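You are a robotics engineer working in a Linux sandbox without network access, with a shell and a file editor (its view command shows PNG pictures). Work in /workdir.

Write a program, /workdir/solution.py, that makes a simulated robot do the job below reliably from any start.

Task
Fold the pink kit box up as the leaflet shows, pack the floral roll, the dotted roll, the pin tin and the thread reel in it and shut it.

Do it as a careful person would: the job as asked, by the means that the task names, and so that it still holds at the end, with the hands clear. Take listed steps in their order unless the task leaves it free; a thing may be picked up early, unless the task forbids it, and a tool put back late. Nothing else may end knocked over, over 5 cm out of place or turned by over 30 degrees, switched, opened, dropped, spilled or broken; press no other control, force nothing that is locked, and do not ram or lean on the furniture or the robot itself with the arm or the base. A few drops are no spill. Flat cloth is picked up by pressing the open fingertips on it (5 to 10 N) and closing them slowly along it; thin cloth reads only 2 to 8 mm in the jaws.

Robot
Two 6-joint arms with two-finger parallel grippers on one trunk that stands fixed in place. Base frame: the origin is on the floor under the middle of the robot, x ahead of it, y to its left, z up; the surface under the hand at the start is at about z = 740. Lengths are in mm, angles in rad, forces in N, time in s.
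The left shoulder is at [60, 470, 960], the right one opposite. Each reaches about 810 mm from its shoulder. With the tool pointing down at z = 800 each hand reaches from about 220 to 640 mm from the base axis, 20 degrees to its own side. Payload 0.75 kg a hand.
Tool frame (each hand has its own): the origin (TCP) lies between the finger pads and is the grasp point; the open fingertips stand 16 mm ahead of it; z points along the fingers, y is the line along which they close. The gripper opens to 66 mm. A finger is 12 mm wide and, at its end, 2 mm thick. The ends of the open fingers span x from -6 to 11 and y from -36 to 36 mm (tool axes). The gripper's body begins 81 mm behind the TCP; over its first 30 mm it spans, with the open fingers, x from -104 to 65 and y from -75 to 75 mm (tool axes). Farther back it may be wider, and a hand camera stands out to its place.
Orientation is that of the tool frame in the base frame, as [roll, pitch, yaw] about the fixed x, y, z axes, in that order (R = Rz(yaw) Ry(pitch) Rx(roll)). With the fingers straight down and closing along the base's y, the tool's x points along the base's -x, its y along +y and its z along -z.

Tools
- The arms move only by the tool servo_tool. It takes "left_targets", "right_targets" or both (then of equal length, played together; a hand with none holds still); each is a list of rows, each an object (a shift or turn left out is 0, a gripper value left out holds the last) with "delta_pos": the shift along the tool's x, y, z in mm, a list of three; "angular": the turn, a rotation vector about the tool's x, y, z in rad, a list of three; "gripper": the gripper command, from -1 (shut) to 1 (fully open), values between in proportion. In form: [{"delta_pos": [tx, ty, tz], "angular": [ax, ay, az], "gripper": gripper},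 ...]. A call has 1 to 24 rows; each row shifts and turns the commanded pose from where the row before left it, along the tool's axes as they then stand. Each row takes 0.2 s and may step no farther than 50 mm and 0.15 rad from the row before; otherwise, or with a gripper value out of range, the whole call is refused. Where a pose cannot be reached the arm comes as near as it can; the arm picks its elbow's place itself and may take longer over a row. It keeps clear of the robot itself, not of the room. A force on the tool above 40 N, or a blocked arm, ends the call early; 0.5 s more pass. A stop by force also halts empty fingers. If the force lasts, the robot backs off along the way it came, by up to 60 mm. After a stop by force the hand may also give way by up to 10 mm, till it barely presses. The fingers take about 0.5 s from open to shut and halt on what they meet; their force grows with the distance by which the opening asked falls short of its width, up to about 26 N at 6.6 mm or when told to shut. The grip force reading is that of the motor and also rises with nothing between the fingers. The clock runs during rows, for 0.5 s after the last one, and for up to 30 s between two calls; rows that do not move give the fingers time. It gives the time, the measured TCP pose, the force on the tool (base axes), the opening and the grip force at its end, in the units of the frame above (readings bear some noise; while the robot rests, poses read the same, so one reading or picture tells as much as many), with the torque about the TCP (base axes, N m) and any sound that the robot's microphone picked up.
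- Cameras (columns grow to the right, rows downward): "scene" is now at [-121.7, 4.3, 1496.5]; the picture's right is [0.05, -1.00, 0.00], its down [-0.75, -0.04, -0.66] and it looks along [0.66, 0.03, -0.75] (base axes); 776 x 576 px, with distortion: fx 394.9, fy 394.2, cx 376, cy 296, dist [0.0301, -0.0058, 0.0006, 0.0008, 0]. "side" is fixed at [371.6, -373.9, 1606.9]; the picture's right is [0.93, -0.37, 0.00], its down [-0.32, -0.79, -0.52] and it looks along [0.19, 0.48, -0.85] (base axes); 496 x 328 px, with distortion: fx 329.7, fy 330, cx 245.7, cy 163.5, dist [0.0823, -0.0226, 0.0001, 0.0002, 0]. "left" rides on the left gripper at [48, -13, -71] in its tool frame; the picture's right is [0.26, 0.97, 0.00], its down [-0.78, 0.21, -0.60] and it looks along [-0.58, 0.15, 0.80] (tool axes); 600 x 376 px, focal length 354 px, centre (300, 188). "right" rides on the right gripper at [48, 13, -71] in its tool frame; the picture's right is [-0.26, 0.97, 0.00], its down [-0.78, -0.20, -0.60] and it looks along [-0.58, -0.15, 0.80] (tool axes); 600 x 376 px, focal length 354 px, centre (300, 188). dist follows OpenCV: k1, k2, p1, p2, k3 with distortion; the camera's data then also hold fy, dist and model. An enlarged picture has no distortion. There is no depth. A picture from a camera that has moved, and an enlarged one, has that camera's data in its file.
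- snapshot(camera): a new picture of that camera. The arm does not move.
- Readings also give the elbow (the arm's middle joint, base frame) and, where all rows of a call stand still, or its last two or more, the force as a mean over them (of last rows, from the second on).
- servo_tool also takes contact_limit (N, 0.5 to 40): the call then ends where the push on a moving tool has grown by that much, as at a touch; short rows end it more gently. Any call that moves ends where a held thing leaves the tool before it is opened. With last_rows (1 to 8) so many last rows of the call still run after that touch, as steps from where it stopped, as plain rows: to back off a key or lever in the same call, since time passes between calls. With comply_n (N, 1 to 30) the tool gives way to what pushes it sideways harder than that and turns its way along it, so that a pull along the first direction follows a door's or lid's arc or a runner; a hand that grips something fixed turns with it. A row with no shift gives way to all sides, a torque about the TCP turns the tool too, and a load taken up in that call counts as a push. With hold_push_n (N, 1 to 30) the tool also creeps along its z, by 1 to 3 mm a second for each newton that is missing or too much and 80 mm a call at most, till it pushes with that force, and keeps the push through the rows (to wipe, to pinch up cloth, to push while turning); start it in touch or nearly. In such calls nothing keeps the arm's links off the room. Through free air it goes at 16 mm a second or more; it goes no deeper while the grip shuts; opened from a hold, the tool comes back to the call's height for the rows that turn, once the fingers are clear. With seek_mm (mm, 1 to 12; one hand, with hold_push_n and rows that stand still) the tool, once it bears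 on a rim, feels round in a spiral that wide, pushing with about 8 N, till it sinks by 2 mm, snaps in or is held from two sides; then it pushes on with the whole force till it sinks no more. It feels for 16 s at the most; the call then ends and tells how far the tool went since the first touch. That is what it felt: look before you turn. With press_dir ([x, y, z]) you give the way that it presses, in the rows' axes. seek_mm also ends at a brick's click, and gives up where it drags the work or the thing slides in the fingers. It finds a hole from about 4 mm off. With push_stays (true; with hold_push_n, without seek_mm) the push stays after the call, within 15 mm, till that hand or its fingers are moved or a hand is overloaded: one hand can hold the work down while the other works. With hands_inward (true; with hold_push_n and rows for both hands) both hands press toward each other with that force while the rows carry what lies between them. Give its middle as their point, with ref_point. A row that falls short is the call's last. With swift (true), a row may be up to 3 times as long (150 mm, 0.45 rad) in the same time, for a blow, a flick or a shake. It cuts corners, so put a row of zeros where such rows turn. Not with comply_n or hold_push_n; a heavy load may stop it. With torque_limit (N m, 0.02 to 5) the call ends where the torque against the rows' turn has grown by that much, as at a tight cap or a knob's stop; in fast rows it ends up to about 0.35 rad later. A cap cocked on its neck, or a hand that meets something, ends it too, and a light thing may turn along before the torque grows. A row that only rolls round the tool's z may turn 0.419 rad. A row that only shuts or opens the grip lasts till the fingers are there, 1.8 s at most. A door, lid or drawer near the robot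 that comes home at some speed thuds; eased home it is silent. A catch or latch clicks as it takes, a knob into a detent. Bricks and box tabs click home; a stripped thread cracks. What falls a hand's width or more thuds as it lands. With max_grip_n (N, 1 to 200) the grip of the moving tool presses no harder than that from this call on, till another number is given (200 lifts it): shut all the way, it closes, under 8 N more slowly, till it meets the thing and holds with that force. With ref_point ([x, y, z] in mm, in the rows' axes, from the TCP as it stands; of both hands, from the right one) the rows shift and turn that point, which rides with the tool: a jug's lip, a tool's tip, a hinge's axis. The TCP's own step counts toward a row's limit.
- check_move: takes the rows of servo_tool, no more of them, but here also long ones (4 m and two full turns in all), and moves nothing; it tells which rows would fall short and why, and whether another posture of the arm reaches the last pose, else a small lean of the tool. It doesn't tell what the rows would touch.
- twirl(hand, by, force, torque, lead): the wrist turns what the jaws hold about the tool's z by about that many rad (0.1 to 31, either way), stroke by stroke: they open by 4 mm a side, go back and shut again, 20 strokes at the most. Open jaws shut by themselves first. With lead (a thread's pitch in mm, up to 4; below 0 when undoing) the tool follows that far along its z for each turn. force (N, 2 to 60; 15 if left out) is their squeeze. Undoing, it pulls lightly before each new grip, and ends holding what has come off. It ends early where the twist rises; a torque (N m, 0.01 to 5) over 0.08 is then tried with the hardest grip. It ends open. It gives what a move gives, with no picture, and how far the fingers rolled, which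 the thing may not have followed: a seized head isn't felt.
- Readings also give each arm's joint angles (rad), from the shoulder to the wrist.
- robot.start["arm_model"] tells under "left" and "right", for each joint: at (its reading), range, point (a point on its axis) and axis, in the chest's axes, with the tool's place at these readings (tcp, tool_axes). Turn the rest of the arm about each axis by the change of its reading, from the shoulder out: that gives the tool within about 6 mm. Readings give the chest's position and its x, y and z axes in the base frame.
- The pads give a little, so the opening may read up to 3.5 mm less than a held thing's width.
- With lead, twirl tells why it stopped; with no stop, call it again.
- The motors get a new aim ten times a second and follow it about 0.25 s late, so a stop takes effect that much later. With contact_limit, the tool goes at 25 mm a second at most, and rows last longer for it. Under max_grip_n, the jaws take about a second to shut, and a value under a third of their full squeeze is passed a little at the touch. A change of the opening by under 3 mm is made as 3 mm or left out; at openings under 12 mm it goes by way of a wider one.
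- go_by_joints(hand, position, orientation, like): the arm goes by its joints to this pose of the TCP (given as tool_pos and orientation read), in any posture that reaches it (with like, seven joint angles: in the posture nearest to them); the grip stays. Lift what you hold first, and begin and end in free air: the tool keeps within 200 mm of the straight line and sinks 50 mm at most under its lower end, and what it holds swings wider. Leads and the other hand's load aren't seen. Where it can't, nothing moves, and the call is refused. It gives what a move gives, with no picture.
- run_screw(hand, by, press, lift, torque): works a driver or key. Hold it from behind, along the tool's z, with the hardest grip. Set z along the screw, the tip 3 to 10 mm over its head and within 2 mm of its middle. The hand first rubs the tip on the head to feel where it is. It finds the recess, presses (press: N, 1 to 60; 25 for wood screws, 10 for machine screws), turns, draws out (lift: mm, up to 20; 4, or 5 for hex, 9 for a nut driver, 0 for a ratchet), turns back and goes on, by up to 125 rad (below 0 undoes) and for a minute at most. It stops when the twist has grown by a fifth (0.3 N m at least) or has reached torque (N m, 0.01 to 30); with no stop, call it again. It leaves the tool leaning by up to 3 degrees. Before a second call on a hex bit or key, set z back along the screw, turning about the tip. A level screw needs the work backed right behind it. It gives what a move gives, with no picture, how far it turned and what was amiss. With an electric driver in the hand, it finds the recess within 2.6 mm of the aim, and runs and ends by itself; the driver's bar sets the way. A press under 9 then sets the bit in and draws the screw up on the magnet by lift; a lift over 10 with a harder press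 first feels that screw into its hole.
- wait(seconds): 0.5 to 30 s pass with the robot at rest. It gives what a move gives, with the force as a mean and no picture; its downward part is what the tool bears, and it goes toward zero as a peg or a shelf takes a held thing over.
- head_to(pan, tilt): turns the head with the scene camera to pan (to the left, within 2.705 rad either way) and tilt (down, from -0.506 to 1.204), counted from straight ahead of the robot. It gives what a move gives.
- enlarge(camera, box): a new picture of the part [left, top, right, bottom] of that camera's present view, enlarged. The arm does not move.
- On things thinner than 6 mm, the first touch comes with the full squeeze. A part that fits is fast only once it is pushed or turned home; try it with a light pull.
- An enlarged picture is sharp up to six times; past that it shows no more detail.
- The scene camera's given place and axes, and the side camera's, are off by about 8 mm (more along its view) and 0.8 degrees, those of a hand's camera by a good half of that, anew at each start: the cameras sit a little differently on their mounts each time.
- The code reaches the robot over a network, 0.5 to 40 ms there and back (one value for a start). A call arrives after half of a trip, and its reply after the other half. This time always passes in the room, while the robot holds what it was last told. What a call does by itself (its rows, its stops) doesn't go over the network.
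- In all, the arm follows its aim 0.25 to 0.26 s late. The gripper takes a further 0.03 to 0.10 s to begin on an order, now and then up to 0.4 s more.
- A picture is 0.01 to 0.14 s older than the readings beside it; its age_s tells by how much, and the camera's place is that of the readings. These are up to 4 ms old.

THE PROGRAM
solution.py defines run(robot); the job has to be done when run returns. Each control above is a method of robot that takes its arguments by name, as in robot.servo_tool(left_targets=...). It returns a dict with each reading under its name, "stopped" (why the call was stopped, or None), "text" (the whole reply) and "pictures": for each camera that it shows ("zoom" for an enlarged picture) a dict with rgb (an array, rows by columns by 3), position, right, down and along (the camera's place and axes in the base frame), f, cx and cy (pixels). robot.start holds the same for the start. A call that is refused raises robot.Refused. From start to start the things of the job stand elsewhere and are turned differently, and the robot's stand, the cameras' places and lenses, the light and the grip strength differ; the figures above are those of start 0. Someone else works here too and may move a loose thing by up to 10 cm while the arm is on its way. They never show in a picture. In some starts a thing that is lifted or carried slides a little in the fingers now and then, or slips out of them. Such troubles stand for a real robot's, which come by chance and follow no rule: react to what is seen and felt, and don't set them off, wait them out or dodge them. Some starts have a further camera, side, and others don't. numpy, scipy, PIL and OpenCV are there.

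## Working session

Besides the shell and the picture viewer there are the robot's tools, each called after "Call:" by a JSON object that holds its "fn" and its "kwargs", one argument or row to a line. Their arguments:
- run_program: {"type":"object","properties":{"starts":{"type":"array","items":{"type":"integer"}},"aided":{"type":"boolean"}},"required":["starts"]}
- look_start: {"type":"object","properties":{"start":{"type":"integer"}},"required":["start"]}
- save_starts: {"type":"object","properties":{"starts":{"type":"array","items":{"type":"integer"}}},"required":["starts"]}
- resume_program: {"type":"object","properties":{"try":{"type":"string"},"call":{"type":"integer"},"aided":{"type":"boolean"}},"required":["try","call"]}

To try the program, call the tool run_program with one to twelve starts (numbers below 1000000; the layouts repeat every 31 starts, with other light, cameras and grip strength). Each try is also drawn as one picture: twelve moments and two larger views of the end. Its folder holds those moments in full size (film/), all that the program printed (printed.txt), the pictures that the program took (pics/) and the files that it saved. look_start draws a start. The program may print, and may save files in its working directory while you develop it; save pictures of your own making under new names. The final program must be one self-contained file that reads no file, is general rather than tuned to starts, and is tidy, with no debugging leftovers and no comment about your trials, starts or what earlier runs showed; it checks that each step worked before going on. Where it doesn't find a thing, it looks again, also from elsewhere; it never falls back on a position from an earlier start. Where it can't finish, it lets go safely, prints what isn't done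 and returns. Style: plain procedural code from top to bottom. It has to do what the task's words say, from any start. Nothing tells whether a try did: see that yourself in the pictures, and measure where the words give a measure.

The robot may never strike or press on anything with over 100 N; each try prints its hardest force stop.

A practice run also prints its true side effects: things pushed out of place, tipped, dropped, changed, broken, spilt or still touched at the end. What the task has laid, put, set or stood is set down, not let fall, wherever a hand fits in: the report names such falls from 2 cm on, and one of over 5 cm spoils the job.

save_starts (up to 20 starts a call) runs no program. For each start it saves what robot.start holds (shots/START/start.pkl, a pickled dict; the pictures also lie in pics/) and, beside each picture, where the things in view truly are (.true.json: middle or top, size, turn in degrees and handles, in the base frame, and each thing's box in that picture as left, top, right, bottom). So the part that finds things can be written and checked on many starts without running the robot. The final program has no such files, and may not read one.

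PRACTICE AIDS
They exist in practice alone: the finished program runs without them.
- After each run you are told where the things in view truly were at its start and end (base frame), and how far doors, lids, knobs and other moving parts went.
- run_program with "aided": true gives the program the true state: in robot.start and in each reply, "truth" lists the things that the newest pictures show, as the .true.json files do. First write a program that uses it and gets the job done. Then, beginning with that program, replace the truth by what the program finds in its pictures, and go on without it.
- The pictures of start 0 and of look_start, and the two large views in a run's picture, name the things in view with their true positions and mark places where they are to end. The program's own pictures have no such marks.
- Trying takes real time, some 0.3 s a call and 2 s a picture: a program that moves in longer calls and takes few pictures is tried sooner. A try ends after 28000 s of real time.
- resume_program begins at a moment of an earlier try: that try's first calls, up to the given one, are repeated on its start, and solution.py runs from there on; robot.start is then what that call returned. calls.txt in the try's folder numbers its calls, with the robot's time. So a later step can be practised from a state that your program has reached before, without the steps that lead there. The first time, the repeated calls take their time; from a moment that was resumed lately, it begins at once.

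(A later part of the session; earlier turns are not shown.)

Call:
{"fn": "run_program", "kwargs": {
  "starts": [216,217,218,219,220,221,222,223,224,225]
}}

```text
start 216: the program ran to its end; ended at 1148 s after 568 calls; force stops 0; side effects: none; picture: runs/091_start216/film.png
truly, at the start (base frame, mm): pink kit box middle [303.0, 237.0, 741.0], turned -108.0 degrees; floral roll middle [481.0, -52.0, 754.0], turned 36.0 degrees; pink kit box inside top [304.0, 237.0, 743.0], turned -108.0 degrees; dotted roll middle [438.0, -201.0, 754.0], turned -54.0 degrees; pin tin middle [324.0, -162.0, 750.0], turned -62.0 degrees; thread reel middle [301.0, -93.0, 757.0], turned -173.0 degrees; pink kit box right side middle [263.0, 120.0, 741.0], turned to 0.0 degrees (shut 90.0, open 0.0); pink kit box right back ear middle [357.0, 89.0, 741.0], turned to 0.0 degrees (shut 90.0, open 0.0); pink kit box back wall middle [397.0, 206.0, 741.0], turned to -0.0 degrees (shut 90.0, open 0.0); pink kit box right front ear middle [167.0, 152.0, 741.0], turned to -0.0 degrees (shut 90.0, open 0.0); pink kit box right lid wing middle [452.0, 67.0, 741.0], turned to 0.0 degrees (shut 90.0, open 0.0); pink kit box front wall middle [208.0, 269.0, 741.0], turned to -0.0 degrees (shut 90.0, open 0.0); pink kit box lid middle [486.0, 176.0, 741.0], turned to 0.0 degrees (shut 90.0, open 0.0); pink kit box wall top middle [184.0, 277.0, 741.0], turned to -0.0 degrees (shut 90.0, open 0.0); pink kit box left side middle [342.0, 355.0, 741.0], turned to 0.0 degrees (shut 90.0, open 0.0); pink kit box left back ear middle [435.0, 324.0, 741.0], turned to 0.0 degrees (shut 90.0, open 0.0)
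truly, at the end (base frame, mm): pink kit box middle [404.0, 52.0, 742.0], turned 1.0 degrees; floral roll middle [463.0, 61.0, 757.0], turned 1.0 degrees; pink kit box inside top [404.0, 54.0, 743.0], turned 1.0 degrees; dotted roll middle [345.0, 55.0, 757.0], turned 1.0 degrees; pin tin middle [403.0, 36.0, 753.0], turned 2.0 degrees; thread reel middle [404.0, 96.0, 760.0], turned -145.0 degrees; pink kit box left front ear middle [332.0, -22.0, 764.0], turned to 89.6 degrees (shut 90.0, open 0.0); pink kit box wall top middle [405.0, -21.0, 786.0], turned to 94.9 degrees (shut 90.0, open 0.0); pink kit box left back ear middle [327.0, 124.0, 764.0], turned to 89.4 degrees (shut 90.0, open 0.0); pink kit box front wall middle [405.0, -25.0, 764.0], turned to 89.4 degrees (shut 90.0, open 0.0); pink kit box back wall middle [403.0, 130.0, 764.0], turned to 87.4 degrees (shut 90.0, open 0.0); pink kit box inner wall middle [405.0, -18.0, 764.0], turned to 84.2 degrees (shut 90.0, open 0.0); pink kit box lid flap middle [405.0, -13.0, 762.0], turned to 84.4 degrees (shut 90.0, open 0.0); pink kit box right front ear middle [478.0, -20.0, 764.0], turned to 89.6 degrees (shut 90.0, open 0.0); pink kit box right back ear middle [478.0, 127.0, 763.0], turned to 89.4 degrees (shut 90.0, open 0.0); pink kit box left side middle [302.0, 50.0, 764.0], turned to 89.8 degrees (shut 90.0, open 0.0)
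truly, parts that move: pink kit box right side turns from 90 (shut) to 0 (open) degrees: 0 at the start, 0 to 138.2 on the way, 90.9 at the end; pink kit box right back ear turns from 90 (shut) to 0 (open) degrees: 0 at the start, -7.8 to 156 on the way, 89.4 at the end; pink kit box back wall turns from 90 (shut) to 0 (open) degrees: -0 at the start, -0.7 to 90.7 on the way, 87.4 at the end; pink kit box right front ear turns from 90 (shut) to 0 (open) degrees: -0 at the start, -7.8 to 156.8 on the way, 89.6 at the end; pink kit box right lid wing turns from 90 (shut) to 0 (open) degrees: 0 at the start, 0 to 170.4 on the way, 101.6 at the end; pink kit box front wall turns from 90 (shut) to 0 (open) degrees: -0 at the start, -0.1 to 90.9 on the way, 89.4 at the end; pink kit box lid turns from 90 (shut) to 0 (open) degrees: 0 at the start, -0.1 to 95.2 on the way, 95.2 at the end; pink kit box wall top turns from 90 (shut) to 0 (open) degrees: -0 at the start, -0 to 95.1 on the way, 94.9 at the end
The box is folded, packed and shut.

start 217: the program ran to its end; ended at 133 s after 95 calls; force stops 0; side effects: none; picture: runs/091_start217/film.png
truly, at the start (base frame, mm): pink kit box middle [550.0, 267.0, 741.0], turned 4.0 degrees; floral roll middle [587.0, -66.0, 754.0], turned -55.0 degrees; pink kit box inside top [550.0, 268.0, 743.0], turned 4.0 degrees; dotted roll middle [597.0, -192.0, 754.0], turned -45.0 degrees; pin tin middle [416.0, -183.0, 750.0], turned -107.0 degrees; thread reel middle [486.0, -79.0, 757.0], turned -180.0 degrees; pink kit box left front ear middle [434.0, 156.0, 741.0], turned to -0.0 degrees (shut 90.0, open 0.0); pink kit box left side middle [426.0, 258.0, 741.0], turned to 0.0 degrees (shut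 90.0, open 0.0); pink kit box front wall middle [557.0, 168.0, 741.0], turned to -0.0 degrees (shut 90.0, open 0.0); pink kit box left back ear middle [419.0, 356.0, 741.0], turned to 0.0 degrees (shut 90.0, open 0.0); pink kit box wall top middle [559.0, 142.0, 741.0], turned to -0.0 degrees (shut 90.0, open 0.0); pink kit box inner wall middle [561.0, 116.0, 741.0], turned to 0.0 degrees (shut 90.0, open 0.0); pink kit box back wall middle [543.0, 366.0, 741.0], turned to -0.0 degrees (shut 90.0, open 0.0); pink kit box left lid wing middle [422.0, 454.0, 741.0], turned to 0.0 degrees (shut 90.0, open 0.0)
truly, at the end (base frame, mm): pink kit box middle [565.0, 268.0, 742.0], turned 4.0 degrees; floral roll middle [587.0, -66.0, 754.0], turned -55.0 degrees; pink kit box inside top [565.0, 269.0, 743.0], turned 4.0 degrees; dotted roll middle [597.0, -192.0, 754.0], turned -45.0 degrees; pin tin middle [416.0, -183.0, 750.0], turned -107.0 degrees; thread reel middle [486.0, -79.0, 757.0], turned -180.0 degrees; pink kit box left side middle [446.0, 260.0, 756.0], turned to 38.7 degrees (shut 90.0, open 0.0); pink kit box left back ear middle [440.0, 359.0, 756.0], turned to 0.0 degrees (shut 90.0, open 0.0); pink kit box back wall middle [558.0, 367.0, 742.0], turned to -0.0 degrees (shut 90.0, open 0.0); pink kit box left front ear middle [453.0, 159.0, 756.0], turned to 0.0 degrees (shut 90.0, open 0.0); pink kit box left lid wing middle [438.0, 456.0, 742.0], turned to 0.0 degrees (shut 90.0, open 0.0); pink kit box lid middle [552.0, 461.0, 742.0], turned to 0.0 degrees (shut 90.0, open 0.0); pink kit box front wall middle [571.0, 169.0, 742.0], turned to 0.0 degrees (shut 90.0, open 0.0); pink kit box wall top middle [573.0, 143.0, 742.0], turned to -0.0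 degrees (shut 90.0, open 0.0); pink kit box inner wall middle [575.0, 118.0, 742.0], turned to -0.0 degrees (shut 90.0, open 0.0); pink kit box right side middle [689.0, 276.0, 742.0], turned to 0.0 degrees (shut 90.0, open 0.0)
truly, parts that move: pink kit box left front ear turns from 90 (shut) to 0 (open) degrees: -0 at the start, -0 to -0 on the way, 0 at the end; pink kit box left side turns from 90 (shut) to 0 (open) degrees: 0 at the start, 0 to 83.4 on the way, 38.7 at the end; pink kit box front wall turns from 90 (shut) to 0 (open) degrees: -0 at the start, -0 to 0.1 on the way, 0 at the end; pink kit box left back ear turns from 90 (shut) to 0 (open) degrees: 0 at the start, 0 to 0 on the way, 0 at the end; pink kit box wall top turns from 90 (shut) to 0 (open) degrees: -0 at the start, -0 to -0 on the way, -0 at the end; pink kit box inner wall turns from 90 (shut) to 0 (open) degrees: 0 at the start, 0 to 0 on the way, -0 at the end; pink kit box back wall turns from 90 (shut) to 0 (open) degrees: -0 at the start, -0 to 0.1 on the way, -0 at the end; pink kit box left lid wing turns from 90 (shut) to 0 (open) degrees: 0 at the start, 0 to 0 on the way, 0 at the end
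Gave up, as the left side would not stay up. Not done: raising the sides, turning the ears in, folding the front wall, folding the lid's wings and flap, packing the things, shutting the lid.

start 218: the program ran to its end; ended at 1166 s after 579 calls; force stops 1, the hardest at 58 N; side effects: none; picture: runs/091_start218/film.png
truly, at the start (base frame, mm): pink kit box middle [367.0, 251.0, 741.0], turned -10.0 degrees; floral roll middle [446.0, -67.0, 754.0], turned -73.0 degrees; pink kit box inside top [367.0, 253.0, 743.0], turned -10.0 degrees; dotted roll middle [370.0, -201.0, 754.0], turned 104.0 degrees; pin tin middle [260.0, -169.0, 750.0], turned -126.0 degrees; thread reel middle [338.0, -105.0, 757.0], turned 168.0 degrees; pink kit box front wall middle [350.0, 153.0, 741.0], turned to -0.0 degrees (shut 90.0, open 0.0); pink kit box wall top middle [346.0, 128.0, 741.0], turned to -0.0 degrees (shut 90.0, open 0.0); pink kit box inner wall middle [341.0, 103.0, 741.0], turned to 0.0 degrees (shut 90.0, open 0.0); pink kit box right side middle [489.0, 230.0, 741.0], turned to 0.0 degrees (shut 90.0, open 0.0); pink kit box right front ear middle [472.0, 130.0, 741.0], turned to -0.0 degrees (shut 90.0, open 0.0); pink kit box left side middle [245.0, 272.0, 741.0], turned to 0.0 degrees (shut 90.0, open 0.0); pink kit box left front ear middle [227.0, 172.0, 741.0], turned to -0.0 degrees (shut 90.0, open 0.0); pink kit box back wall middle [384.0, 349.0, 741.0], turned to -0.0 degrees (shut 90.0, open 0.0); pink kit box right back ear middle [506.0, 327.0, 741.0], turned to 0.0 degrees (shut 90.0, open 0.0); pink kit box left back ear middle [262.0, 369.0, 741.0], turned to 0.0 degrees (shut 90.0, open 0.0)
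truly, at the end (base frame, mm): pink kit box middle [388.0, 48.0, 742.0], turned 0.0 degrees; floral roll middle [447.0, 56.0, 757.0], turned 0.0 degrees; pink kit box inside top [388.0, 49.0, 743.0], turned 0.0 degrees; dotted roll middle [331.0, 50.0, 757.0], turned 179.0 degrees; pin tin middle [387.0, 32.0, 753.0], turned 177.0 degrees; thread reel middle [388.0, 90.0, 760.0], turned -75.0 degrees; pink kit box wall top middle [387.0, -26.0, 786.0], turned to 94.9 degrees (shut 90.0, open 0.0); pink kit box left front ear middle [314.0, -25.0, 764.0], turned to 89.6 degrees (shut 90.0, open 0.0); pink kit box front wall middle [387.0, -29.0, 764.0], turned to 89.4 degrees (shut 90.0, open 0.0); pink kit box left back ear middle [312.0, 122.0, 764.0], turned to 89.4 degrees (shut 90.0, open 0.0); pink kit box inner wall middle [387.0, -22.0, 764.0], turned to 84.2 degrees (shut 90.0, open 0.0); pink kit box lid flap middle [387.0, -17.0, 762.0], turned to 84.4 degrees (shut 90.0, open 0.0); pink kit box back wall middle [389.0, 125.0, 764.0], turned to 87.4 degrees (shut 90.0, open 0.0); pink kit box right front ear middle [460.0, -26.0, 763.0], turned to 89.6 degrees (shut 90.0, open 0.0); pink kit box right back ear middle [464.0, 120.0, 763.0], turned to 90.0 degrees (shut 90.0, open 0.0); pink kit box left side middle [286.0, 48.0, 764.0], turned to 89.8 degrees (shut 90.0, open 0.0)
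truly, parts that move: pink kit box front wall turns from 90 (shut) to 0 (open) degrees: -0 at the start, -0.1 to 91.3 on the way, 89.4 at the end; pink kit box wall top turns from 90 (shut) to 0 (open) degrees: -0 at the start, -0 to 95 on the way, 94.9 at the end; pink kit box inner wall turns from 90 (shut) to 0 (open) degrees: 0 at the start, 0 to 111.7 on the way, 84.2 at the end; pink kit box right side turns from 90 (shut) to 0 (open) degrees: 0 at the start, 0 to 137.4 on the way, 91.4 at the end; pink kit box right front ear turns from 90 (shut) to 0 (open) degrees: -0 at the start, -6.3 to 157.5 on the way, 89.6 at the end; pink kit box left side turns from 90 (shut) to 0 (open) degrees: 0 at the start, 0 to 135.2 on the way, 89.8 at the end; pink kit box left front ear turns from 90 (shut) to 0 (open) degrees: -0 at the start, -1.7 to 148.7 on the way, 89.6 at the end; pink kit box back wall turns from 90 (shut) to 0 (open) degrees: -0 at the start, -0.8 to 90.7 on the way, 87.4 at the end
The box is folded, packed and shut.

start 219: the program ran to its end; ended at 1051 s after 520 calls; force stops 0; side effects: none; picture: runs/091_start219/film.png
truly, at the start (base frame, mm): pink kit box middle [394.0, 224.0, 741.0], turned -71.0 degrees; floral roll middle [510.0, -2.0, 754.0], turned -66.0 degrees; pink kit box inside top [396.0, 224.0, 743.0], turned -71.0 degrees; dotted roll middle [464.0, -139.0, 754.0], turned 97.0 degrees; pin tin middle [331.0, -125.0, 750.0], turned -96.0 degrees; thread reel middle [316.0, -40.0, 757.0], turned -166.0 degrees; pink kit box back wall middle [488.0, 256.0, 741.0], turned to -0.0 degrees (shut 90.0, open 0.0); pink kit box left side middle [353.0, 341.0, 741.0], turned to 0.0 degrees (shut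 90.0, open 0.0); pink kit box left back ear middle [447.0, 373.0, 741.0], turned to 0.0 degrees (shut 90.0, open 0.0); pink kit box front wall middle [300.0, 191.0, 741.0], turned to -0.0 degrees (shut 90.0, open 0.0); pink kit box wall top middle [276.0, 183.0, 741.0], turned to -0.0 degrees (shut 90.0, open 0.0); pink kit box left front ear middle [257.0, 308.0, 741.0], turned to -0.0 degrees (shut 90.0, open 0.0); pink kit box right side middle [435.0, 107.0, 741.0], turned to 0.0 degrees (shut 90.0, open 0.0); pink kit box lid middle [577.0, 287.0, 741.0], turned to 0.0 degrees (shut 90.0, open 0.0); pink kit box right back ear middle [528.0, 139.0, 741.0], turned to 0.0 degrees (shut 90.0, open 0.0); pink kit box inner wall middle [252.0, 175.0, 741.0], turned to 0.0 degrees (shut 90.0, open 0.0)
truly, at the end (base frame, mm): pink kit box middle [402.0, 58.0, 741.0], turned -2.0 degrees; floral roll middle [462.0, 67.0, 757.0], turned -1.0 degrees; pink kit box inside top [402.0, 60.0, 743.0], turned -2.0 degrees; dotted roll middle [343.0, 64.0, 757.0], turned 179.0 degrees; pin tin middle [401.0, 44.0, 753.0], turned 179.0 degrees; thread reel middle [403.0, 103.0, 760.0], turned -168.0 degrees; pink kit box left back ear middle [328.0, 133.0, 764.0], turned to 89.4 degrees (shut 90.0, open 0.0); pink kit box wall top middle [400.0, -16.0, 786.0], turned to 94.1 degrees (shut 90.0, open 0.0); pink kit box left front ear middle [327.0, -13.0, 764.0], turned to 89.6 degrees (shut 90.0, open 0.0); pink kit box back wall middle [405.0, 135.0, 764.0], turned to 87.4 degrees (shut 90.0, open 0.0); pink kit box front wall middle [400.0, -19.0, 764.0], turned to 89.4 degrees (shut 90.0, open 0.0); pink kit box inner wall middle [400.0, -12.0, 764.0], turned to 85.4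 degrees (shut 90.0, open 0.0); pink kit box lid flap middle [401.0, -7.0, 762.0], turned to 83.9 degrees (shut 90.0, open 0.0); pink kit box right front ear middle [473.0, -18.0, 764.0], turned to 89.6 degrees (shut 90.0, open 0.0); pink kit box right back ear middle [480.0, 129.0, 764.0], turned to 89.4 degrees (shut 90.0, open 0.0); pink kit box left lid wing middle [307.0, 65.0, 766.0], turned to 94.4 degrees (shut 90.0, open 0.0)
truly, parts that move: pink kit box back wall turns from 90 (shut) to 0 (open) degrees: -0 at the start, -0.7 to 90.6 on the way, 87.4 at the end; pink kit box left side turns from 90 (shut) to 0 (open) degrees: 0 at the start, 0 to 135.3 on the way, 89.8 at the end; pink kit box left back ear turns from 90 (shut) to 0 (open) degrees: 0 at the start, -2 to 151.9 on the way, 89.4 at the end; pink kit box front wall turns from 90 (shut) to 0 (open) degrees: -0 at the start, -0.1 to 91 on the way, 89.4 at the end; pink kit box wall top turns from 90 (shut) to 0 (open) degrees: -0 at the start, -0 to 94.9 on the way, 94.1 at the end; pink kit box left front ear turns from 90 (shut) to 0 (open) degrees: -0 at the start, -2 to 144.9 on the way, 89.6 at the end; pink kit box right side turns from 90 (shut) to 0 (open) degrees: 0 at the start, 0 to 141 on the way, 90.4 at the end; pink kit box lid turns from 90 (shut) to 0 (open) degrees: 0 at the start, -0.1 to 95.2 on the way, 95.2 at the end
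The box is folded, packed and shut.

start 220: the program ran to its end; ended at 1119 s after 553 calls; force stops 0; side effects: none; picture: runs/091_start220/film.png
truly, at the start (base frame, mm): pink kit box middle [360.0, 323.0, 741.0], turned 35.0 degrees; floral roll middle [445.0, -17.0, 754.0], turned -75.0 degrees; pink kit box inside top [359.0, 325.0, 743.0], turned 35.0 degrees; dotted roll middle [451.0, -133.0, 754.0], turned 59.0 degrees; pin tin middle [262.0, -133.0, 750.0], turned -83.0 degrees; thread reel middle [307.0, -38.0, 757.0], turned -148.0 degrees; pink kit box left front ear middle [318.0, 169.0, 741.0], turned to -0.0 degrees (shut 90.0, open 0.0); pink kit box front wall middle [418.0, 242.0, 741.0], turned to -0.0 degrees (shut 90.0, open 0.0); pink kit box left side middle [259.0, 252.0, 741.0], turned to 0.0 degrees (shut 90.0, open 0.0); pink kit box wall top middle [432.0, 221.0, 741.0], turned to -0.0 degrees (shut 90.0, open 0.0); pink kit box inner wall middle [447.0, 201.0, 741.0], turned to 0.0 degrees (shut 90.0, open 0.0); pink kit box left back ear middle [202.0, 332.0, 741.0], turned to 0.0 degrees (shut 90.0, open 0.0); pink kit box back wall middle [303.0, 404.0, 741.0], turned to -0.0 degrees (shut 90.0, open 0.0); pink kit box right front ear middle [520.0, 312.0, 741.0], turned to -0.0 degrees (shut 90.0, open 0.0); pink kit box right side middle [461.0, 395.0, 741.0], turned to 0.0 degrees (shut 90.0, open 0.0); pink kit box right back ear middle [404.0, 476.0, 741.0], turned to 0.0 degrees (shut 90.0, open 0.0)
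truly, at the end (base frame, mm): pink kit box middle [387.0, 39.0, 741.0], turned 1.0 degrees; floral roll middle [442.0, 47.0, 757.0], turned 1.0 degrees; pink kit box inside top [387.0, 41.0, 743.0], turned 1.0 degrees; dotted roll middle [329.0, 43.0, 757.0], turned -178.0 degrees; pin tin middle [387.0, 22.0, 753.0], turned 1.0 degrees; thread reel middle [389.0, 78.0, 760.0], turned -28.0 degrees; pink kit box wall top middle [388.0, -34.0, 786.0], turned to 94.9 degrees (shut 90.0, open 0.0); pink kit box left front ear middle [315.0, -35.0, 764.0], turned to 89.6 degrees (shut 90.0, open 0.0); pink kit box front wall middle [388.0, -37.0, 764.0], turned to 89.4 degrees (shut 90.0, open 0.0); pink kit box inner wall middle [388.0, -30.0, 764.0], turned to 84.2 degrees (shut 90.0, open 0.0); pink kit box lid flap middle [388.0, -26.0, 762.0], turned to 84.4 degrees (shut 90.0, open 0.0); pink kit box left back ear middle [309.0, 111.0, 764.0], turned to 89.4 degrees (shut 90.0, open 0.0); pink kit box right front ear middle [461.0, -33.0, 763.0], turned to 89.6 degrees (shut 90.0, open 0.0); pink kit box back wall middle [385.0, 117.0, 764.0], turned to 87.4 degrees (shut 90.0, open 0.0); pink kit box right back ear middle [461.0, 114.0, 763.0], turned to 89.8 degrees (shut 90.0, open 0.0); pink kit box left side middle [285.0, 37.0, 764.0], turned to 89.8 degrees (shut 90.0, open 0.0)
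truly, parts that move: pink kit box left front ear turns from 90 (shut) to 0 (open) degrees: -0 at the start, -2.7 to 148.2 on the way, 89.6 at the end; pink kit box front wall turns from 90 (shut) to 0 (open) degrees: -0 at the start, -0.1 to 90.6 on the way, 89.4 at the end; pink kit box left side turns from 90 (shut) to 0 (open) degrees: 0 at the start, 0 to 135.7 on the way, 89.8 at the end; pink kit box wall top turns from 90 (shut) to 0 (open) degrees: -0 at the start, -0 to 95 on the way, 94.9 at the end; pink kit box inner wall turns from 90 (shut) to 0 (open) degrees: 0 at the start, 0 to 112.3 on the way, 84.2 at the end; pink kit box left back ear turns from 90 (shut) to 0 (open) degrees: 0 at the start, -2.7 to 157 on the way, 89.4 at the end; pink kit box back wall turns from 90 (shut) to 0 (open) degrees: -0 at the start, -0.4 to 90.7 on the way, 87.4 at the end; pink kit box right front ear turns from 90 (shut) to 0 (open) degrees: -0 at the start, -9.2 to 152.8 on the way, 89.6 at the end
The box is folded, packed and shut.

start 221: the program ran to its end; ended at 1143 s after 558 calls; force stops 0; side effects: none; picture: runs/091_start221/film.png
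truly, at the start (base frame, mm): pink kit box middle [506.0, 218.0, 741.0], turned 0.0 degrees; floral roll middle [567.0, -110.0, 754.0], turned 72.0 degrees; pink kit box inside top [506.0, 220.0, 743.0], turned 0.0 degrees; dotted roll middle [536.0, -186.0, 754.0], turned 96.0 degrees; pin tin middle [434.0, -146.0, 750.0], turned -99.0 degrees; thread reel middle [371.0, -64.0, 757.0], turned -149.0 degrees; pink kit box left front ear middle [383.0, 116.0, 741.0], turned to -0.0 degrees (shut 90.0, open 0.0); pink kit box left side middle [382.0, 217.0, 741.0], turned to 0.0 degrees (shut 90.0, open 0.0); pink kit box front wall middle [507.0, 119.0, 741.0], turned to -0.0 degrees (shut 90.0, open 0.0); pink kit box wall top middle [508.0, 93.0, 741.0], turned to -0.0 degrees (shut 90.0, open 0.0); pink kit box inner wall middle [508.0, 68.0, 741.0], turned to 0.0 degrees (shut 90.0, open 0.0); pink kit box left back ear middle [382.0, 316.0, 741.0], turned to 0.0 degrees (shut 90.0, open 0.0); pink kit box back wall middle [506.0, 318.0, 741.0], turned to -0.0 degrees (shut 90.0, open 0.0); pink kit box right front ear middle [631.0, 118.0, 741.0], turned to -0.0 degrees (shut 90.0, open 0.0); pink kit box left lid wing middle [391.0, 414.0, 741.0], turned to 0.0 degrees (shut 90.0, open 0.0); pink kit box right side middle [631.0, 219.0, 741.0], turned to 0.0 degrees (shut 90.0, open 0.0)
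truly, at the end (base frame, mm): pink kit box middle [386.0, 52.0, 742.0], turned 0.0 degrees; floral roll middle [445.0, 60.0, 757.0], turned 180.0 degrees; pink kit box inside top [386.0, 54.0, 743.0], turned 0.0 degrees; dotted roll middle [327.0, 54.0, 757.0], turned -179.0 degrees; pin tin middle [387.0, 37.0, 753.0], turned 1.0 degrees; thread reel middle [389.0, 92.0, 760.0], turned -34.0 degrees; pink kit box left front ear middle [313.0, -22.0, 764.0], turned to 89.6 degrees (shut 90.0, open 0.0); pink kit box wall top middle [386.0, -22.0, 786.0], turned to 94.9 degrees (shut 90.0, open 0.0); pink kit box left back ear middle [310.0, 125.0, 764.0], turned to 89.4 degrees (shut 90.0, open 0.0); pink kit box front wall middle [386.0, -25.0, 764.0], turned to 89.4 degrees (shut 90.0, open 0.0); pink kit box back wall middle [386.0, 129.0, 764.0], turned to 87.4 degrees (shut 90.0, open 0.0); pink kit box inner wall middle [386.0, -18.0, 764.0], turned to 84.2 degrees (shut 90.0, open 0.0); pink kit box lid flap middle [386.0, -13.0, 762.0], turned to 84.4 degrees (shut 90.0, open 0.0); pink kit box right front ear middle [459.0, -21.0, 764.0], turned to 89.6 degrees (shut 90.0, open 0.0); pink kit box right back ear middle [462.0, 125.0, 764.0], turned to 89.4 degrees (shut 90.0, open 0.0); pink kit box lid middle [386.0, 59.0, 783.0], turned to 95.2 degrees (shut 90.0, open 0.0)
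truly, parts that move: pink kit box left front ear turns from 90 (shut) to 0 (open) degrees: -0 at the start, -3 to 138.4 on the way, 89.6 at the end; pink kit box left side turns from 90 (shut) to 0 (open) degrees: 0 at the start, 0 to 135.9 on the way, 89.8 at the end; pink kit box front wall turns from 90 (shut) to 0 (open) degrees: -0 at the start, -0.1 to 90.6 on the way, 89.4 at the end; pink kit box wall top turns from 90 (shut) to 0 (open) degrees: -0 at the start, -0 to 95 on the way, 94.9 at the end; pink kit box inner wall turns from 90 (shut) to 0 (open) degrees: 0 at the start, 0 to 111.3 on the way, 84.2 at the end; pink kit box left back ear turns from 90 (shut) to 0 (open) degrees: 0 at the start, -3 to 153.9 on the way, 89.4 at the end; pink kit box back wall turns from 90 (shut) to 0 (open) degrees: -0 at the start, -0.8 to 90.6 on the way, 87.4 at the end; pink kit box right front ear turns from 90 (shut) to 0 (open) degrees: -0 at the start, -9.6 to 149.9 on the way, 89.6 at the end
The box is folded, packed and shut.

start 222: the program ran to its end; ended at 1120 s after 551 calls; force stops 0; side effects: none; picture: runs/091_start222/film.png
truly, at the start (base frame, mm): pink kit box middle [313.0, 300.0, 741.0], turned -81.0 degrees; floral roll middle [422.0, 34.0, 754.0], turned 33.0 degrees; pink kit box inside top [314.0, 300.0, 743.0], turned -81.0 degrees; dotted roll middle [392.0, -101.0, 754.0], turned 8.0 degrees; pin tin middle [288.0, -53.0, 750.0], turned -113.0 degrees; thread reel middle [277.0, 33.0, 757.0], turned -157.0 degrees; pink kit box back wall middle [411.0, 316.0, 741.0], turned to -0.0 degrees (shut 90.0, open 0.0); pink kit box left back ear middle [390.0, 438.0, 741.0], turned to 0.0 degrees (shut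 90.0, open 0.0); pink kit box lid middle [503.0, 331.0, 741.0], turned to 0.0 degrees (shut 90.0, open 0.0); pink kit box right back ear middle [430.0, 193.0, 741.0], turned to 0.0 degrees (shut 90.0, open 0.0); pink kit box left side middle [293.0, 422.0, 741.0], turned to 0.0 degrees (shut 90.0, open 0.0); pink kit box right side middle [333.0, 177.0, 741.0], turned to 0.0 degrees (shut 90.0, open 0.0); pink kit box front wall middle [215.0, 284.0, 741.0], turned to -0.0 degrees (shut 90.0, open 0.0); pink kit box left lid wing middle [488.0, 444.0, 741.0], turned to 0.0 degrees (shut 90.0, open 0.0); pink kit box right lid wing middle [525.0, 219.0, 741.0], turned to 0.0 degrees (shut 90.0, open 0.0); pink kit box wall top middle [189.0, 279.0, 741.0], turned to -0.0 degrees (shut 90.0, open 0.0)
truly, at the end (base frame, mm): pink kit box middle [373.0, 54.0, 741.0], turned 4.0 degrees; floral roll middle [428.0, 65.0, 757.0], turned 5.0 degrees; pink kit box inside top [373.0, 56.0, 743.0], turned 4.0 degrees; dotted roll middle [314.0, 54.0, 757.0], turned 5.0 degrees; pin tin middle [373.0, 37.0, 753.0], turned 4.0 degrees; thread reel middle [371.0, 96.0, 760.0], turned -123.0 degrees; pink kit box left front ear middle [305.0, -24.0, 764.0], turned to 89.6 degrees (shut 90.0, open 0.0); pink kit box wall top middle [378.0, -19.0, 786.0], turned to 94.9 degrees (shut 90.0, open 0.0); pink kit box back wall middle [367.0, 132.0, 764.0], turned to 87.4 degrees (shut 90.0, open 0.0); pink kit box front wall middle [378.0, -22.0, 764.0], turned to 89.4 degrees (shut 90.0, open 0.0); pink kit box left back ear middle [291.0, 122.0, 764.0], turned to 89.4 degrees (shut 90.0, open 0.0); pink kit box inner wall middle [378.0, -15.0, 764.0], turned to 84.2 degrees (shut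 90.0, open 0.0); pink kit box lid flap middle [377.0, -11.0, 762.0], turned to 84.3 degrees (shut 90.0, open 0.0); pink kit box right back ear middle [443.0, 133.0, 763.0], turned to 89.5 degrees (shut 90.0, open 0.0); pink kit box right front ear middle [450.0, -14.0, 763.0], turned to 89.6 degrees (shut 90.0, open 0.0); pink kit box lid middle [372.0, 61.0, 783.0], turned to 95.2 degrees (shut 90.0, open 0.0)
truly, parts that move: pink kit box back wall turns from 90 (shut) to 0 (open) degrees: -0 at the start, -0.9 to 90.6 on the way, 87.4 at the end; pink kit box left back ear turns from 90 (shut) to 0 (open) degrees: 0 at the start, -3.3 to 153 on the way, 89.4 at the end; pink kit box lid turns from 90 (shut) to 0 (open) degrees: 0 at the start, -0.1 to 95.2 on the way, 95.2 at the end; pink kit box right back ear turns from 90 (shut) to 0 (open) degrees: 0 at the start, -9.8 to 152.2 on the way, 89.5 at the end; pink kit box left side turns from 90 (shut) to 0 (open) degrees: 0 at the start, 0 to 136 on the way, 89.8 at the end; pink kit box right side turns from 90 (shut) to 0 (open) degrees: 0 at the start, 0 to 140.6 on the way, 91.6 at the end; pink kit box front wall turns from 90 (shut) to 0 (open) degrees: -0 at the start, -0.1 to 90.6 on the way, 89.4 at the end; pink kit box left lid wing turns from 90 (shut) to 0 (open) degrees: 0 at the start, 0 to 172 on the way, 102.2 at the end
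The box is folded, packed and shut.

start 223: the program ran to its end; ended at 1165 s after 568 calls; force stops 1, the hardest at 40 N; side effects: none; picture: runs/091_start223/film.png
truly, at the start (base frame, mm): pink kit box middle [337.0, 288.0, 741.0], turned -66.0 degrees; floral roll middle [377.0, 52.0, 754.0], turned 144.0 degrees; pink kit box inside top [339.0, 288.0, 743.0], turned -66.0 degrees; dotted roll middle [492.0, -29.0, 754.0], turned -15.0 degrees; pin tin middle [269.0, -93.0, 750.0], turned -95.0 degrees; thread reel middle [270.0, 18.0, 757.0], turned 170.0 degrees; pink kit box back wall middle [428.0, 328.0, 741.0], turned to -0.0 degrees (shut 90.0, open 0.0); pink kit box front wall middle [247.0, 247.0, 741.0], turned to -0.0 degrees (shut 90.0, open 0.0); pink kit box left side middle [287.0, 401.0, 741.0], turned to 0.0 degrees (shut 90.0, open 0.0); pink kit box wall top middle [223.0, 237.0, 741.0], turned to -0.0 degrees (shut 90.0, open 0.0); pink kit box right side middle [388.0, 174.0, 741.0], turned to 0.0 degrees (shut 90.0, open 0.0); pink kit box left back ear middle [377.0, 441.0, 741.0], turned to 0.0 degrees (shut 90.0, open 0.0); pink kit box inner wall middle [200.0, 226.0, 741.0], turned to 0.0 degrees (shut 90.0, open 0.0); pink kit box left front ear middle [194.0, 359.0, 741.0], turned to -0.0 degrees (shut 90.0, open 0.0); pink kit box right back ear middle [478.0, 215.0, 741.0], turned to 0.0 degrees (shut 90.0, open 0.0); pink kit box right front ear middle [295.0, 133.0, 741.0], turned to -0.0 degrees (shut 90.0, open 0.0)
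truly, at the end (base frame, mm): pink kit box middle [387.0, 54.0, 742.0], turned -1.0 degrees; floral roll middle [445.0, 60.0, 757.0], turned 179.0 degrees; pink kit box inside top [387.0, 55.0, 743.0], turned -1.0 degrees; dotted roll middle [329.0, 58.0, 757.0], turned -1.0 degrees; pin tin middle [385.0, 40.0, 753.0], turned -1.0 degrees; thread reel middle [391.0, 101.0, 760.0], turned -161.0 degrees; pink kit box left back ear middle [313.0, 129.0, 764.0], turned to 89.4 degrees (shut 90.0, open 0.0); pink kit box wall top middle [385.0, -20.0, 786.0], turned to 94.9 degrees (shut 90.0, open 0.0); pink kit box left front ear middle [312.0, -18.0, 764.0], turned to 89.6 degrees (shut 90.0, open 0.0); pink kit box back wall middle [389.0, 131.0, 764.0], turned to 87.4 degrees (shut 90.0, open 0.0); pink kit box front wall middle [385.0, -23.0, 764.0], turned to 89.4 degrees (shut 90.0, open 0.0); pink kit box inner wall middle [385.0, -16.0, 764.0], turned to 84.2 degrees (shut 90.0, open 0.0); pink kit box lid flap middle [385.0, -11.0, 762.0], turned to 84.4 degrees (shut 90.0, open 0.0); pink kit box right front ear middle [458.0, -21.0, 763.0], turned to 89.6 degrees (shut 90.0, open 0.0); pink kit box right back ear middle [464.0, 125.0, 763.0], turned to 89.9 degrees (shut 90.0, open 0.0); pink kit box lid middle [387.0, 61.0, 783.0], turned to 95.2 degrees (shut 90.0, open 0.0)
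truly, parts that move: pink kit box back wall turns from 90 (shut) to 0 (open) degrees: -0 at the start, -0.2 to 90.7 on the way, 87.4 at the end; pink kit box front wall turns from 90 (shut) to 0 (open) degrees: -0 at the start, -0.1 to 91.4 on the way, 89.4 at the end; pink kit box left side turns from 90 (shut) to 0 (open) degrees: 0 at the start, 0 to 136.3 on the way, 89.8 at the end; pink kit box wall top turns from 90 (shut) to 0 (open) degrees: -0 at the start, -0 to 95.1 on the way, 94.9 at the end; pink kit box right side turns from 90 (shut) to 0 (open) degrees: 0 at the start, 0 to 141.6 on the way, 91.3 at the end; pink kit box left back ear turns from 90 (shut) to 0 (open) degrees: 0 at the start, -3.8 to 157.3 on the way, 89.4 at the end; pink kit box inner wall turns from 90 (shut) to 0 (open) degrees: 0 at the start, 0 to 112.5 on the way, 84.2 at the end; pink kit box left front ear turns from 90 (shut) to 0 (open) degrees: -0 at the start, -3.8 to 145.2 on the way, 89.6 at the end
The box is folded, packed and shut.

start 224: the program ran to its end; ended at 133 s after 94 calls; force stops 0; side effects: none; picture: runs/091_start224/film.png
truly, at the start (base frame, mm): pink kit box middle [537.0, 308.0, 741.0], turned -23.0 degrees; floral roll middle [563.0, 17.0, 754.0], turned 86.0 degrees; pink kit box inside top [538.0, 310.0, 743.0], turned -23.0 degrees; dotted roll middle [606.0, -72.0, 754.0], turned -69.0 degrees; pin tin middle [454.0, -50.0, 750.0], turned -114.0 degrees; thread reel middle [446.0, 27.0, 757.0], turned -173.0 degrees; pink kit box left front ear middle [383.0, 264.0, 741.0], turned to -0.0 degrees (shut 90.0, open 0.0); pink kit box inner wall middle [478.0, 170.0, 741.0], turned to 0.0 degrees (shut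 90.0, open 0.0); pink kit box wall top middle [488.0, 193.0, 741.0], turned to -0.0 degrees (shut 90.0, open 0.0); pink kit box front wall middle [498.0, 217.0, 741.0], turned to -0.0 degrees (shut 90.0, open 0.0); pink kit box left side middle [423.0, 358.0, 741.0], turned to 0.0 degrees (shut 90.0, open 0.0); pink kit box left back ear middle [463.0, 448.0, 741.0], turned to 0.0 degrees (shut 90.0, open 0.0); pink kit box right front ear middle [611.0, 166.0, 741.0], turned to -0.0 degrees (shut 90.0, open 0.0); pink kit box back wall middle [577.0, 399.0, 741.0], turned to -0.0 degrees (shut 90.0, open 0.0); pink kit box right side middle [651.0, 259.0, 741.0], turned to 0.0 degrees (shut 90.0, open 0.0); pink kit box left lid wing middle [510.0, 534.0, 741.0], turned to 0.0 degrees (shut 90.0, open 0.0)
truly, at the end (base frame, mm): pink kit box middle [553.0, 304.0, 742.0], turned -23.0 degrees; floral roll middle [563.0, 17.0, 754.0], turned 86.0 degrees; pink kit box inside top [553.0, 305.0, 743.0], turned -23.0 degrees; dotted roll middle [606.0, -72.0, 754.0], turned -69.0 degrees; pin tin middle [454.0, -50.0, 750.0], turned -114.0 degrees; thread reel middle [446.0, 27.0, 757.0], turned -173.0 degrees; pink kit box left side middle [443.0, 350.0, 757.0], turned to 41.6 degrees (shut 90.0, open 0.0); pink kit box left back ear middle [482.0, 441.0, 756.0], turned to 0.0 degrees (shut 90.0, open 0.0); pink kit box left front ear middle [404.0, 256.0, 756.0], turned to 0.0 degrees (shut 90.0, open 0.0); pink kit box back wall middle [591.0, 395.0, 742.0], turned to 0.0 degrees (shut 90.0, open 0.0); pink kit box front wall middle [514.0, 212.0, 742.0], turned to 0.2 degrees (shut 90.0, open 0.0); pink kit box wall top middle [504.0, 188.0, 742.0], turned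 to -0.0 degrees (shut 90.0, open 0.0); pink kit box left lid wing middle [523.0, 529.0, 742.0], turned to 0.0 degrees (shut 90.0, open 0.0); pink kit box inner wall middle [494.0, 165.0, 742.0], turned to -0.0 degrees (shut 90.0, open 0.0); pink kit box lid middle [627.0, 482.0, 742.0], turned to -0.0 degrees (shut 90.0, open 0.0); pink kit box right side middle [667.0, 256.0, 742.0], turned to 0.0 degrees (shut 90.0, open 0.0)
truly, parts that move: pink kit box left front ear turns from 90 (shut) to 0 (open) degrees: -0 at the start, -0 to -0 on the way, 0 at the end; pink kit box inner wall turns from 90 (shut) to 0 (open) degrees: 0 at the start, 0 to 0 on the way, -0 at the end; pink kit box wall top turns from 90 (shut) to 0 (open) degrees: -0 at the start, -0 to -0 on the way, -0 at the end; pink kit box front wall turns from 90 (shut) to 0 (open) degrees: -0 at the start, -0 to 0.2 on the way, 0.2 at the end; pink kit box left side turns from 90 (shut) to 0 (open) degrees: 0 at the start, 0 to 85.9 on the way, 41.6 at the end; pink kit box left back ear turns from 90 (shut) to 0 (open) degrees: 0 at the start, 0 to 0 on the way, 0 at the end; pink kit box right front ear turns from 90 (shut) to 0 (open) degrees: -0 at the start, -0 to -0 on the way, -0 at the end; pink kit box back wall turns from 90 (shut) to 0 (open) degrees: -0 at the start, -0 to -0 on the way, 0 at the end
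Gave up, as the left side would not stay up. Not done: raising the sides, turning the ears in, folding the front wall, folding the lid's wings and flap, packing the things, shutting the lid.

start 225: the program ran to its end; ended at 1190 s after 604 calls; force stops 0; side effects: none; picture: runs/091_start225/film.png
truly, at the start (base frame, mm): pink kit box middle [320.0, 413.0, 741.0], turned 18.0 degrees; floral roll middle [435.0, 94.0, 754.0], turned 66.0 degrees; pink kit box inside top [320.0, 415.0, 743.0], turned 18.0 degrees; dotted roll middle [485.0, -51.0, 754.0], turned -147.0 degrees; pin tin middle [325.0, -7.0, 750.0], turned -87.0 degrees; thread reel middle [321.0, 75.0, 757.0], turned 166.0 degrees; pink kit box back wall middle [290.0, 508.0, 741.0], turned to -0.0 degrees (shut 90.0, open 0.0); pink kit box right side middle [439.0, 451.0, 741.0], turned to 0.0 degrees (shut 90.0, open 0.0); pink kit box front wall middle [350.0, 319.0, 741.0], turned to -0.0 degrees (shut 90.0, open 0.0); pink kit box right back ear middle [409.0, 545.0, 741.0], turned to 0.0 degrees (shut 90.0, open 0.0); pink kit box wall top middle [358.0, 294.0, 741.0], turned to -0.0 degrees (shut 90.0, open 0.0); pink kit box left side middle [202.0, 376.0, 741.0], turned to 0.0 degrees (shut 90.0, open 0.0); pink kit box right front ear middle [469.0, 354.0, 741.0], turned to -0.0 degrees (shut 90.0, open 0.0); pink kit box inner wall middle [366.0, 270.0, 741.0], turned to 0.0 degrees (shut 90.0, open 0.0); pink kit box left back ear middle [172.0, 470.0, 741.0], turned to 0.0 degrees (shut 90.0, open 0.0); pink kit box left front ear middle [233.0, 279.0, 741.0], turned to -0.0 degrees (shut 90.0, open 0.0)
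truly, at the end (base frame, mm): pink kit box middle [396.0, 67.0, 741.0], turned 1.0 degrees; floral roll middle [453.0, 77.0, 757.0], turned 1.0 degrees; pink kit box inside top [396.0, 69.0, 743.0], turned 1.0 degrees; dotted roll middle [336.0, 71.0, 757.0], turned -178.0 degrees; pin tin middle [398.0, 54.0, 753.0], turned 0.0 degrees; pink kit box left back ear middle [319.0, 140.0, 764.0], turned to 89.4 degrees (shut 90.0, open 0.0); pink kit box back wall middle [395.0, 145.0, 764.0], turned to 87.4 degrees (shut 90.0, open 0.0); pink kit box left front ear middle [324.0, -7.0, 764.0], turned to 89.6 degrees (shut 90.0, open 0.0); pink kit box wall top middle [397.0, -6.0, 786.0], turned to 94.9 degrees (shut 90.0, open 0.0); pink kit box front wall middle [398.0, -9.0, 764.0], turned to 89.4 degrees (shut 90.0, open 0.0); pink kit box right back ear middle [471.0, 142.0, 764.0], turned to 89.4 degrees (shut 90.0, open 0.0); pink kit box inner wall middle [397.0, -2.0, 764.0], turned to 84.2 degrees (shut 90.0, open 0.0); pink kit box lid flap middle [397.0, 2.0, 762.0], turned to 84.4 degrees (shut 90.0, open 0.0); pink kit box lid middle [396.0, 75.0, 783.0], turned to 95.2 degrees (shut 90.0, open 0.0); pink kit box right front ear middle [470.0, -5.0, 764.0], turned to 89.6 degrees (shut 90.0, open 0.0); pink kit box left lid wing middle [302.0, 71.0, 766.0], turned to 100.1 degrees (shut 90.0, open 0.0)
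truly, parts that move: pink kit box back wall turns from 90 (shut) to 0 (open) degrees: -0 at the start, -0.7 to 90.6 on the way, 87.4 at the end; pink kit box right side turns from 90 (shut) to 0 (open) degrees: 0 at the start, 0 to 136.3 on the way, 90.8 at the end; pink kit box front wall turns from 90 (shut) to 0 (open) degrees: -0 at the start, -0.1 to 91.7 on the way, 89.4 at the end; pink kit box right back ear turns from 90 (shut) to 0 (open) degrees: 0 at the start, -3.8 to 153.4 on the way, 89.4 at the end; pink kit box wall top turns from 90 (shut) to 0 (open) degrees: -0 at the start, -0 to 94.9 on the way, 94.9 at the end; pink kit box left side turns from 90 (shut) to 0 (open) degrees: 0 at the start, 0 to 139.6 on the way, 89.8 at the end; pink kit box right front ear turns from 90 (shut) to 0 (open) degrees: -0 at the start, -3.8 to 146.7 on the way, 89.6 at the end; pink kit box inner wall turns from 90 (shut) to 0 (open) degrees: 0 at the start, 0 to 112.4 on the way, 84.2 at the end
The box is folded, packed and shut.
```

```bash
cd /workdir/src; grep -n "raise_panel\|bring_to_station\|stroke" f_two.py g_lid.py d_things.py; cat dry.py; cat dd.sh
```

```text
f_two.py:72:                bring_to_station(7)
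f_two.py:216:    bring_to_station(15)
f_two.py:224:        bring_to_station(25 - tries)
f_two.py:240:            attempt(stroke, 'right', 'wall top', 32, 8, shunned)
f_two.py:248:        raise_panel(name, 92, 100)
f_two.py:249:    raise_panel('lid flap', 44, 54)
d_things.py:266:                bring_to_station(9, -12)
"""kinematic dry run over layouts"""
import built as B, sys, json, glob, pickle, time
from built import *
ROOM={0:(306,-420),7:(306,-348),8:(245,-290),21:(245,-290)}
class Refused(Exception): pass
W={'left':66.,'right':66.}; held={}; T=SimpleNamespace(t=0,rows=0)
def P(*a): print(*a)
def q7(h,q):
    s=-SIGN[h]; q=q*[s,1,1,s,1,s]; return [q[0],q[1],0,q[2],q[3],q[4],q[5]]
def call(name,**a):
    G.calls+=1; T.t+=.55
    if name=='wait': T.t+=a['seconds']
    if name=='servo_tool':
        for h in HANDS:
            for r in a.get(h+'_targets',[]):
                assert norm(np.array(r['delta_pos']))<=50 and norm(np.array(r['angular']))<=.15
                if 'gripper' in r: W[h]=(r['gripper']+1)*33
        T.t+=.2*max(len(a.get(h+'_targets',[])) for h in HANDS)
        st=[f.name for f in traceback.extract_stack()]
        for h in HANDS:
            if W[h]<1 and h+'_targets' in a:
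                if 'grip_card' in st: W[h]=1.8
                if 'take' in st: W[h]=THINGS[held['n']][0]-1
        if 'lock_front' in st: S.clicks+=1
    S.r={'text':'','clock':T.t,'stopped':None,**{h+'_opening':W[h] for h in HANDS},**{h+'_gripper_force':8 for h in HANDS},**{h+'_force':[0,0,0] for h in HANDS}}
    return S.r
import traceback
def audit(paths):
    st=[f.name for f in traceback.extract_stack() if 'built' in f.filename and f.name not in('play','attempt')]
    for h,path in paths.items():
        q=S.aim[h]; worst=0; jump=0; lim=9
        for x in path:
            q1=ik(h,x[0],x[1],q); jump=max(jump,abs(q1-q).max()); q=q1
            lim=min(lim,(q-LIMITS[:,0]).min(),(LIMITS[:,1]-q).min()); worst=max(worst,norm(fk(h,q)[0]-x[0]))
        c=strain(h,path); g=gap(h,path) if len(paths)==1 else 99
        if c>=10 or g<12 or lim<.03 or worst>1 or jump>1.2: P('   !!',h,'/'.join(st[-3:]),'strain %.2f gap %.0f lim %.2f err %.0f jump %.2f'%(c,g,lim,worst,jump))
def look(moved=None,hands=(),reaches=None):
    T.t+=2
    for k in moved or {}:
        a=S.ang[k]; st=[f.name for f in traceback.extract_stack()]
        if 'raise_panel' in st: S.ang[k]=31 if a<20 else 52 if a<45 else 103 if 'wing' in k else 81
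        elif 'fold_ear' in st and 'ear' in k: S.ang[k]=89
        elif k=='wall top' and a==0: S.ang[k]=6
        elif k=='front wall' and a==0: S.ang[k]=53
        elif k=='back wall' and a==0: S.ang[k]=23
    return [None,None]
def take(h,name,az,lean): held['n']=name; take0(h,name,az,lean)
take0=B.take
def run1(s):
    d=pickle.load(open(f'../shots/{s}/start.pkl','rb')); th={}
    for f in glob.glob(f'../shots/{s}/pics/*.true.json'):
        for t in json.load(open(f))['things']: th[t['name']]=t
    rb=SimpleNamespace(start=d,Refused=Refused); B.joints=joints0; B.take_over=lambda *a:None; begin(rb)
    for h in HANDS: S.aim[h]=S.cmd[h]=joints0(h); S.way[h],S.wrench[h],S.trim[h]=np.zeros(6),NO_FORCE,np.zeros(3)
    B.joints=lambda h:S.aim[h]; T.t=75; G.calls=35
    c=d['pictures']['scene']; S.scene=SimpleNamespace(camera='scene',p=np.array(c['position']),R=axes_of(c))
    b=th['pink kit box']; S.box=np.r_[b['centre'][:2],rad(b['yaw'])]
    S.near,S.right=ROOM.get(s,(245,-380)); S.leaflet=(680 if s not in(0,4,7,9,26) else 800,0,420)
    true={k:np.r_[th[k]['centre'][:2],th[k]['yaw']+90] for k in THINGS}
    B.find_things=lambda names:S.things.update({k:S.things.get(k,true[k]) for k in names})
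    B.find_in=lambda v,n:S.things[n]
    P('=====',s,S.box[:2],deg(S.box[2])); t0=time.time()
    B.park()
    try:
        for k,(w,_) in enumerate(STEPS[1:STOP]):
            if PERT and k: S.box=np.r_[S.station,0]+np.array(PERT[0])*[1,1,rad(1)]*(.45 if k==1 else .88 if k==2 else 1)
            w()
        P('   done calls',G.calls,'t %.0f'%T.t,'cpu %.0f'%(time.time()-t0))
    except (Unfinished,Stopped) as e: P('   GAVE UP',e)
joints0=B.joints
V=[a for a in sys.argv[1:] if a.startswith('v:')]; KEYS=V[0][2:].split(',') if V else []
STOP=int(([a[2:] for a in sys.argv[1:] if a.startswith('s:')]+[9])[0])
PERT=[eval(a[2:]) for a in sys.argv[1:] if a.startswith('p:')]
def dbg(*a):
    if any(str(a[0]).strip().startswith(k) for k in KEYS+['FAILED']): print('  ',*a)
B.call=call; B.audit=audit; B.look=look; B.take=take; B.debug=dbg
for n in('checkpoint','peek','show','note','keep','read_box','compare'): setattr(B,n,lambda *a:None)
B.scene_view=B.hand_view=lambda *a:None
for s in sys.argv[1:]:
    if s.isdigit(): run1(int(s))
cd /workdir/src; python3 mk.py lib; (python3 dry.py $(seq 0 15) "$@" > /tmp/d1.txt 2>&1 &  python3 dry.py $(seq 16 30) "$@" > /tmp/d2.txt 2>&1; wait); cat /tmp/d1.txt /tmp/d2.txt | cut -c1-150 > /tmp/d.txt
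```

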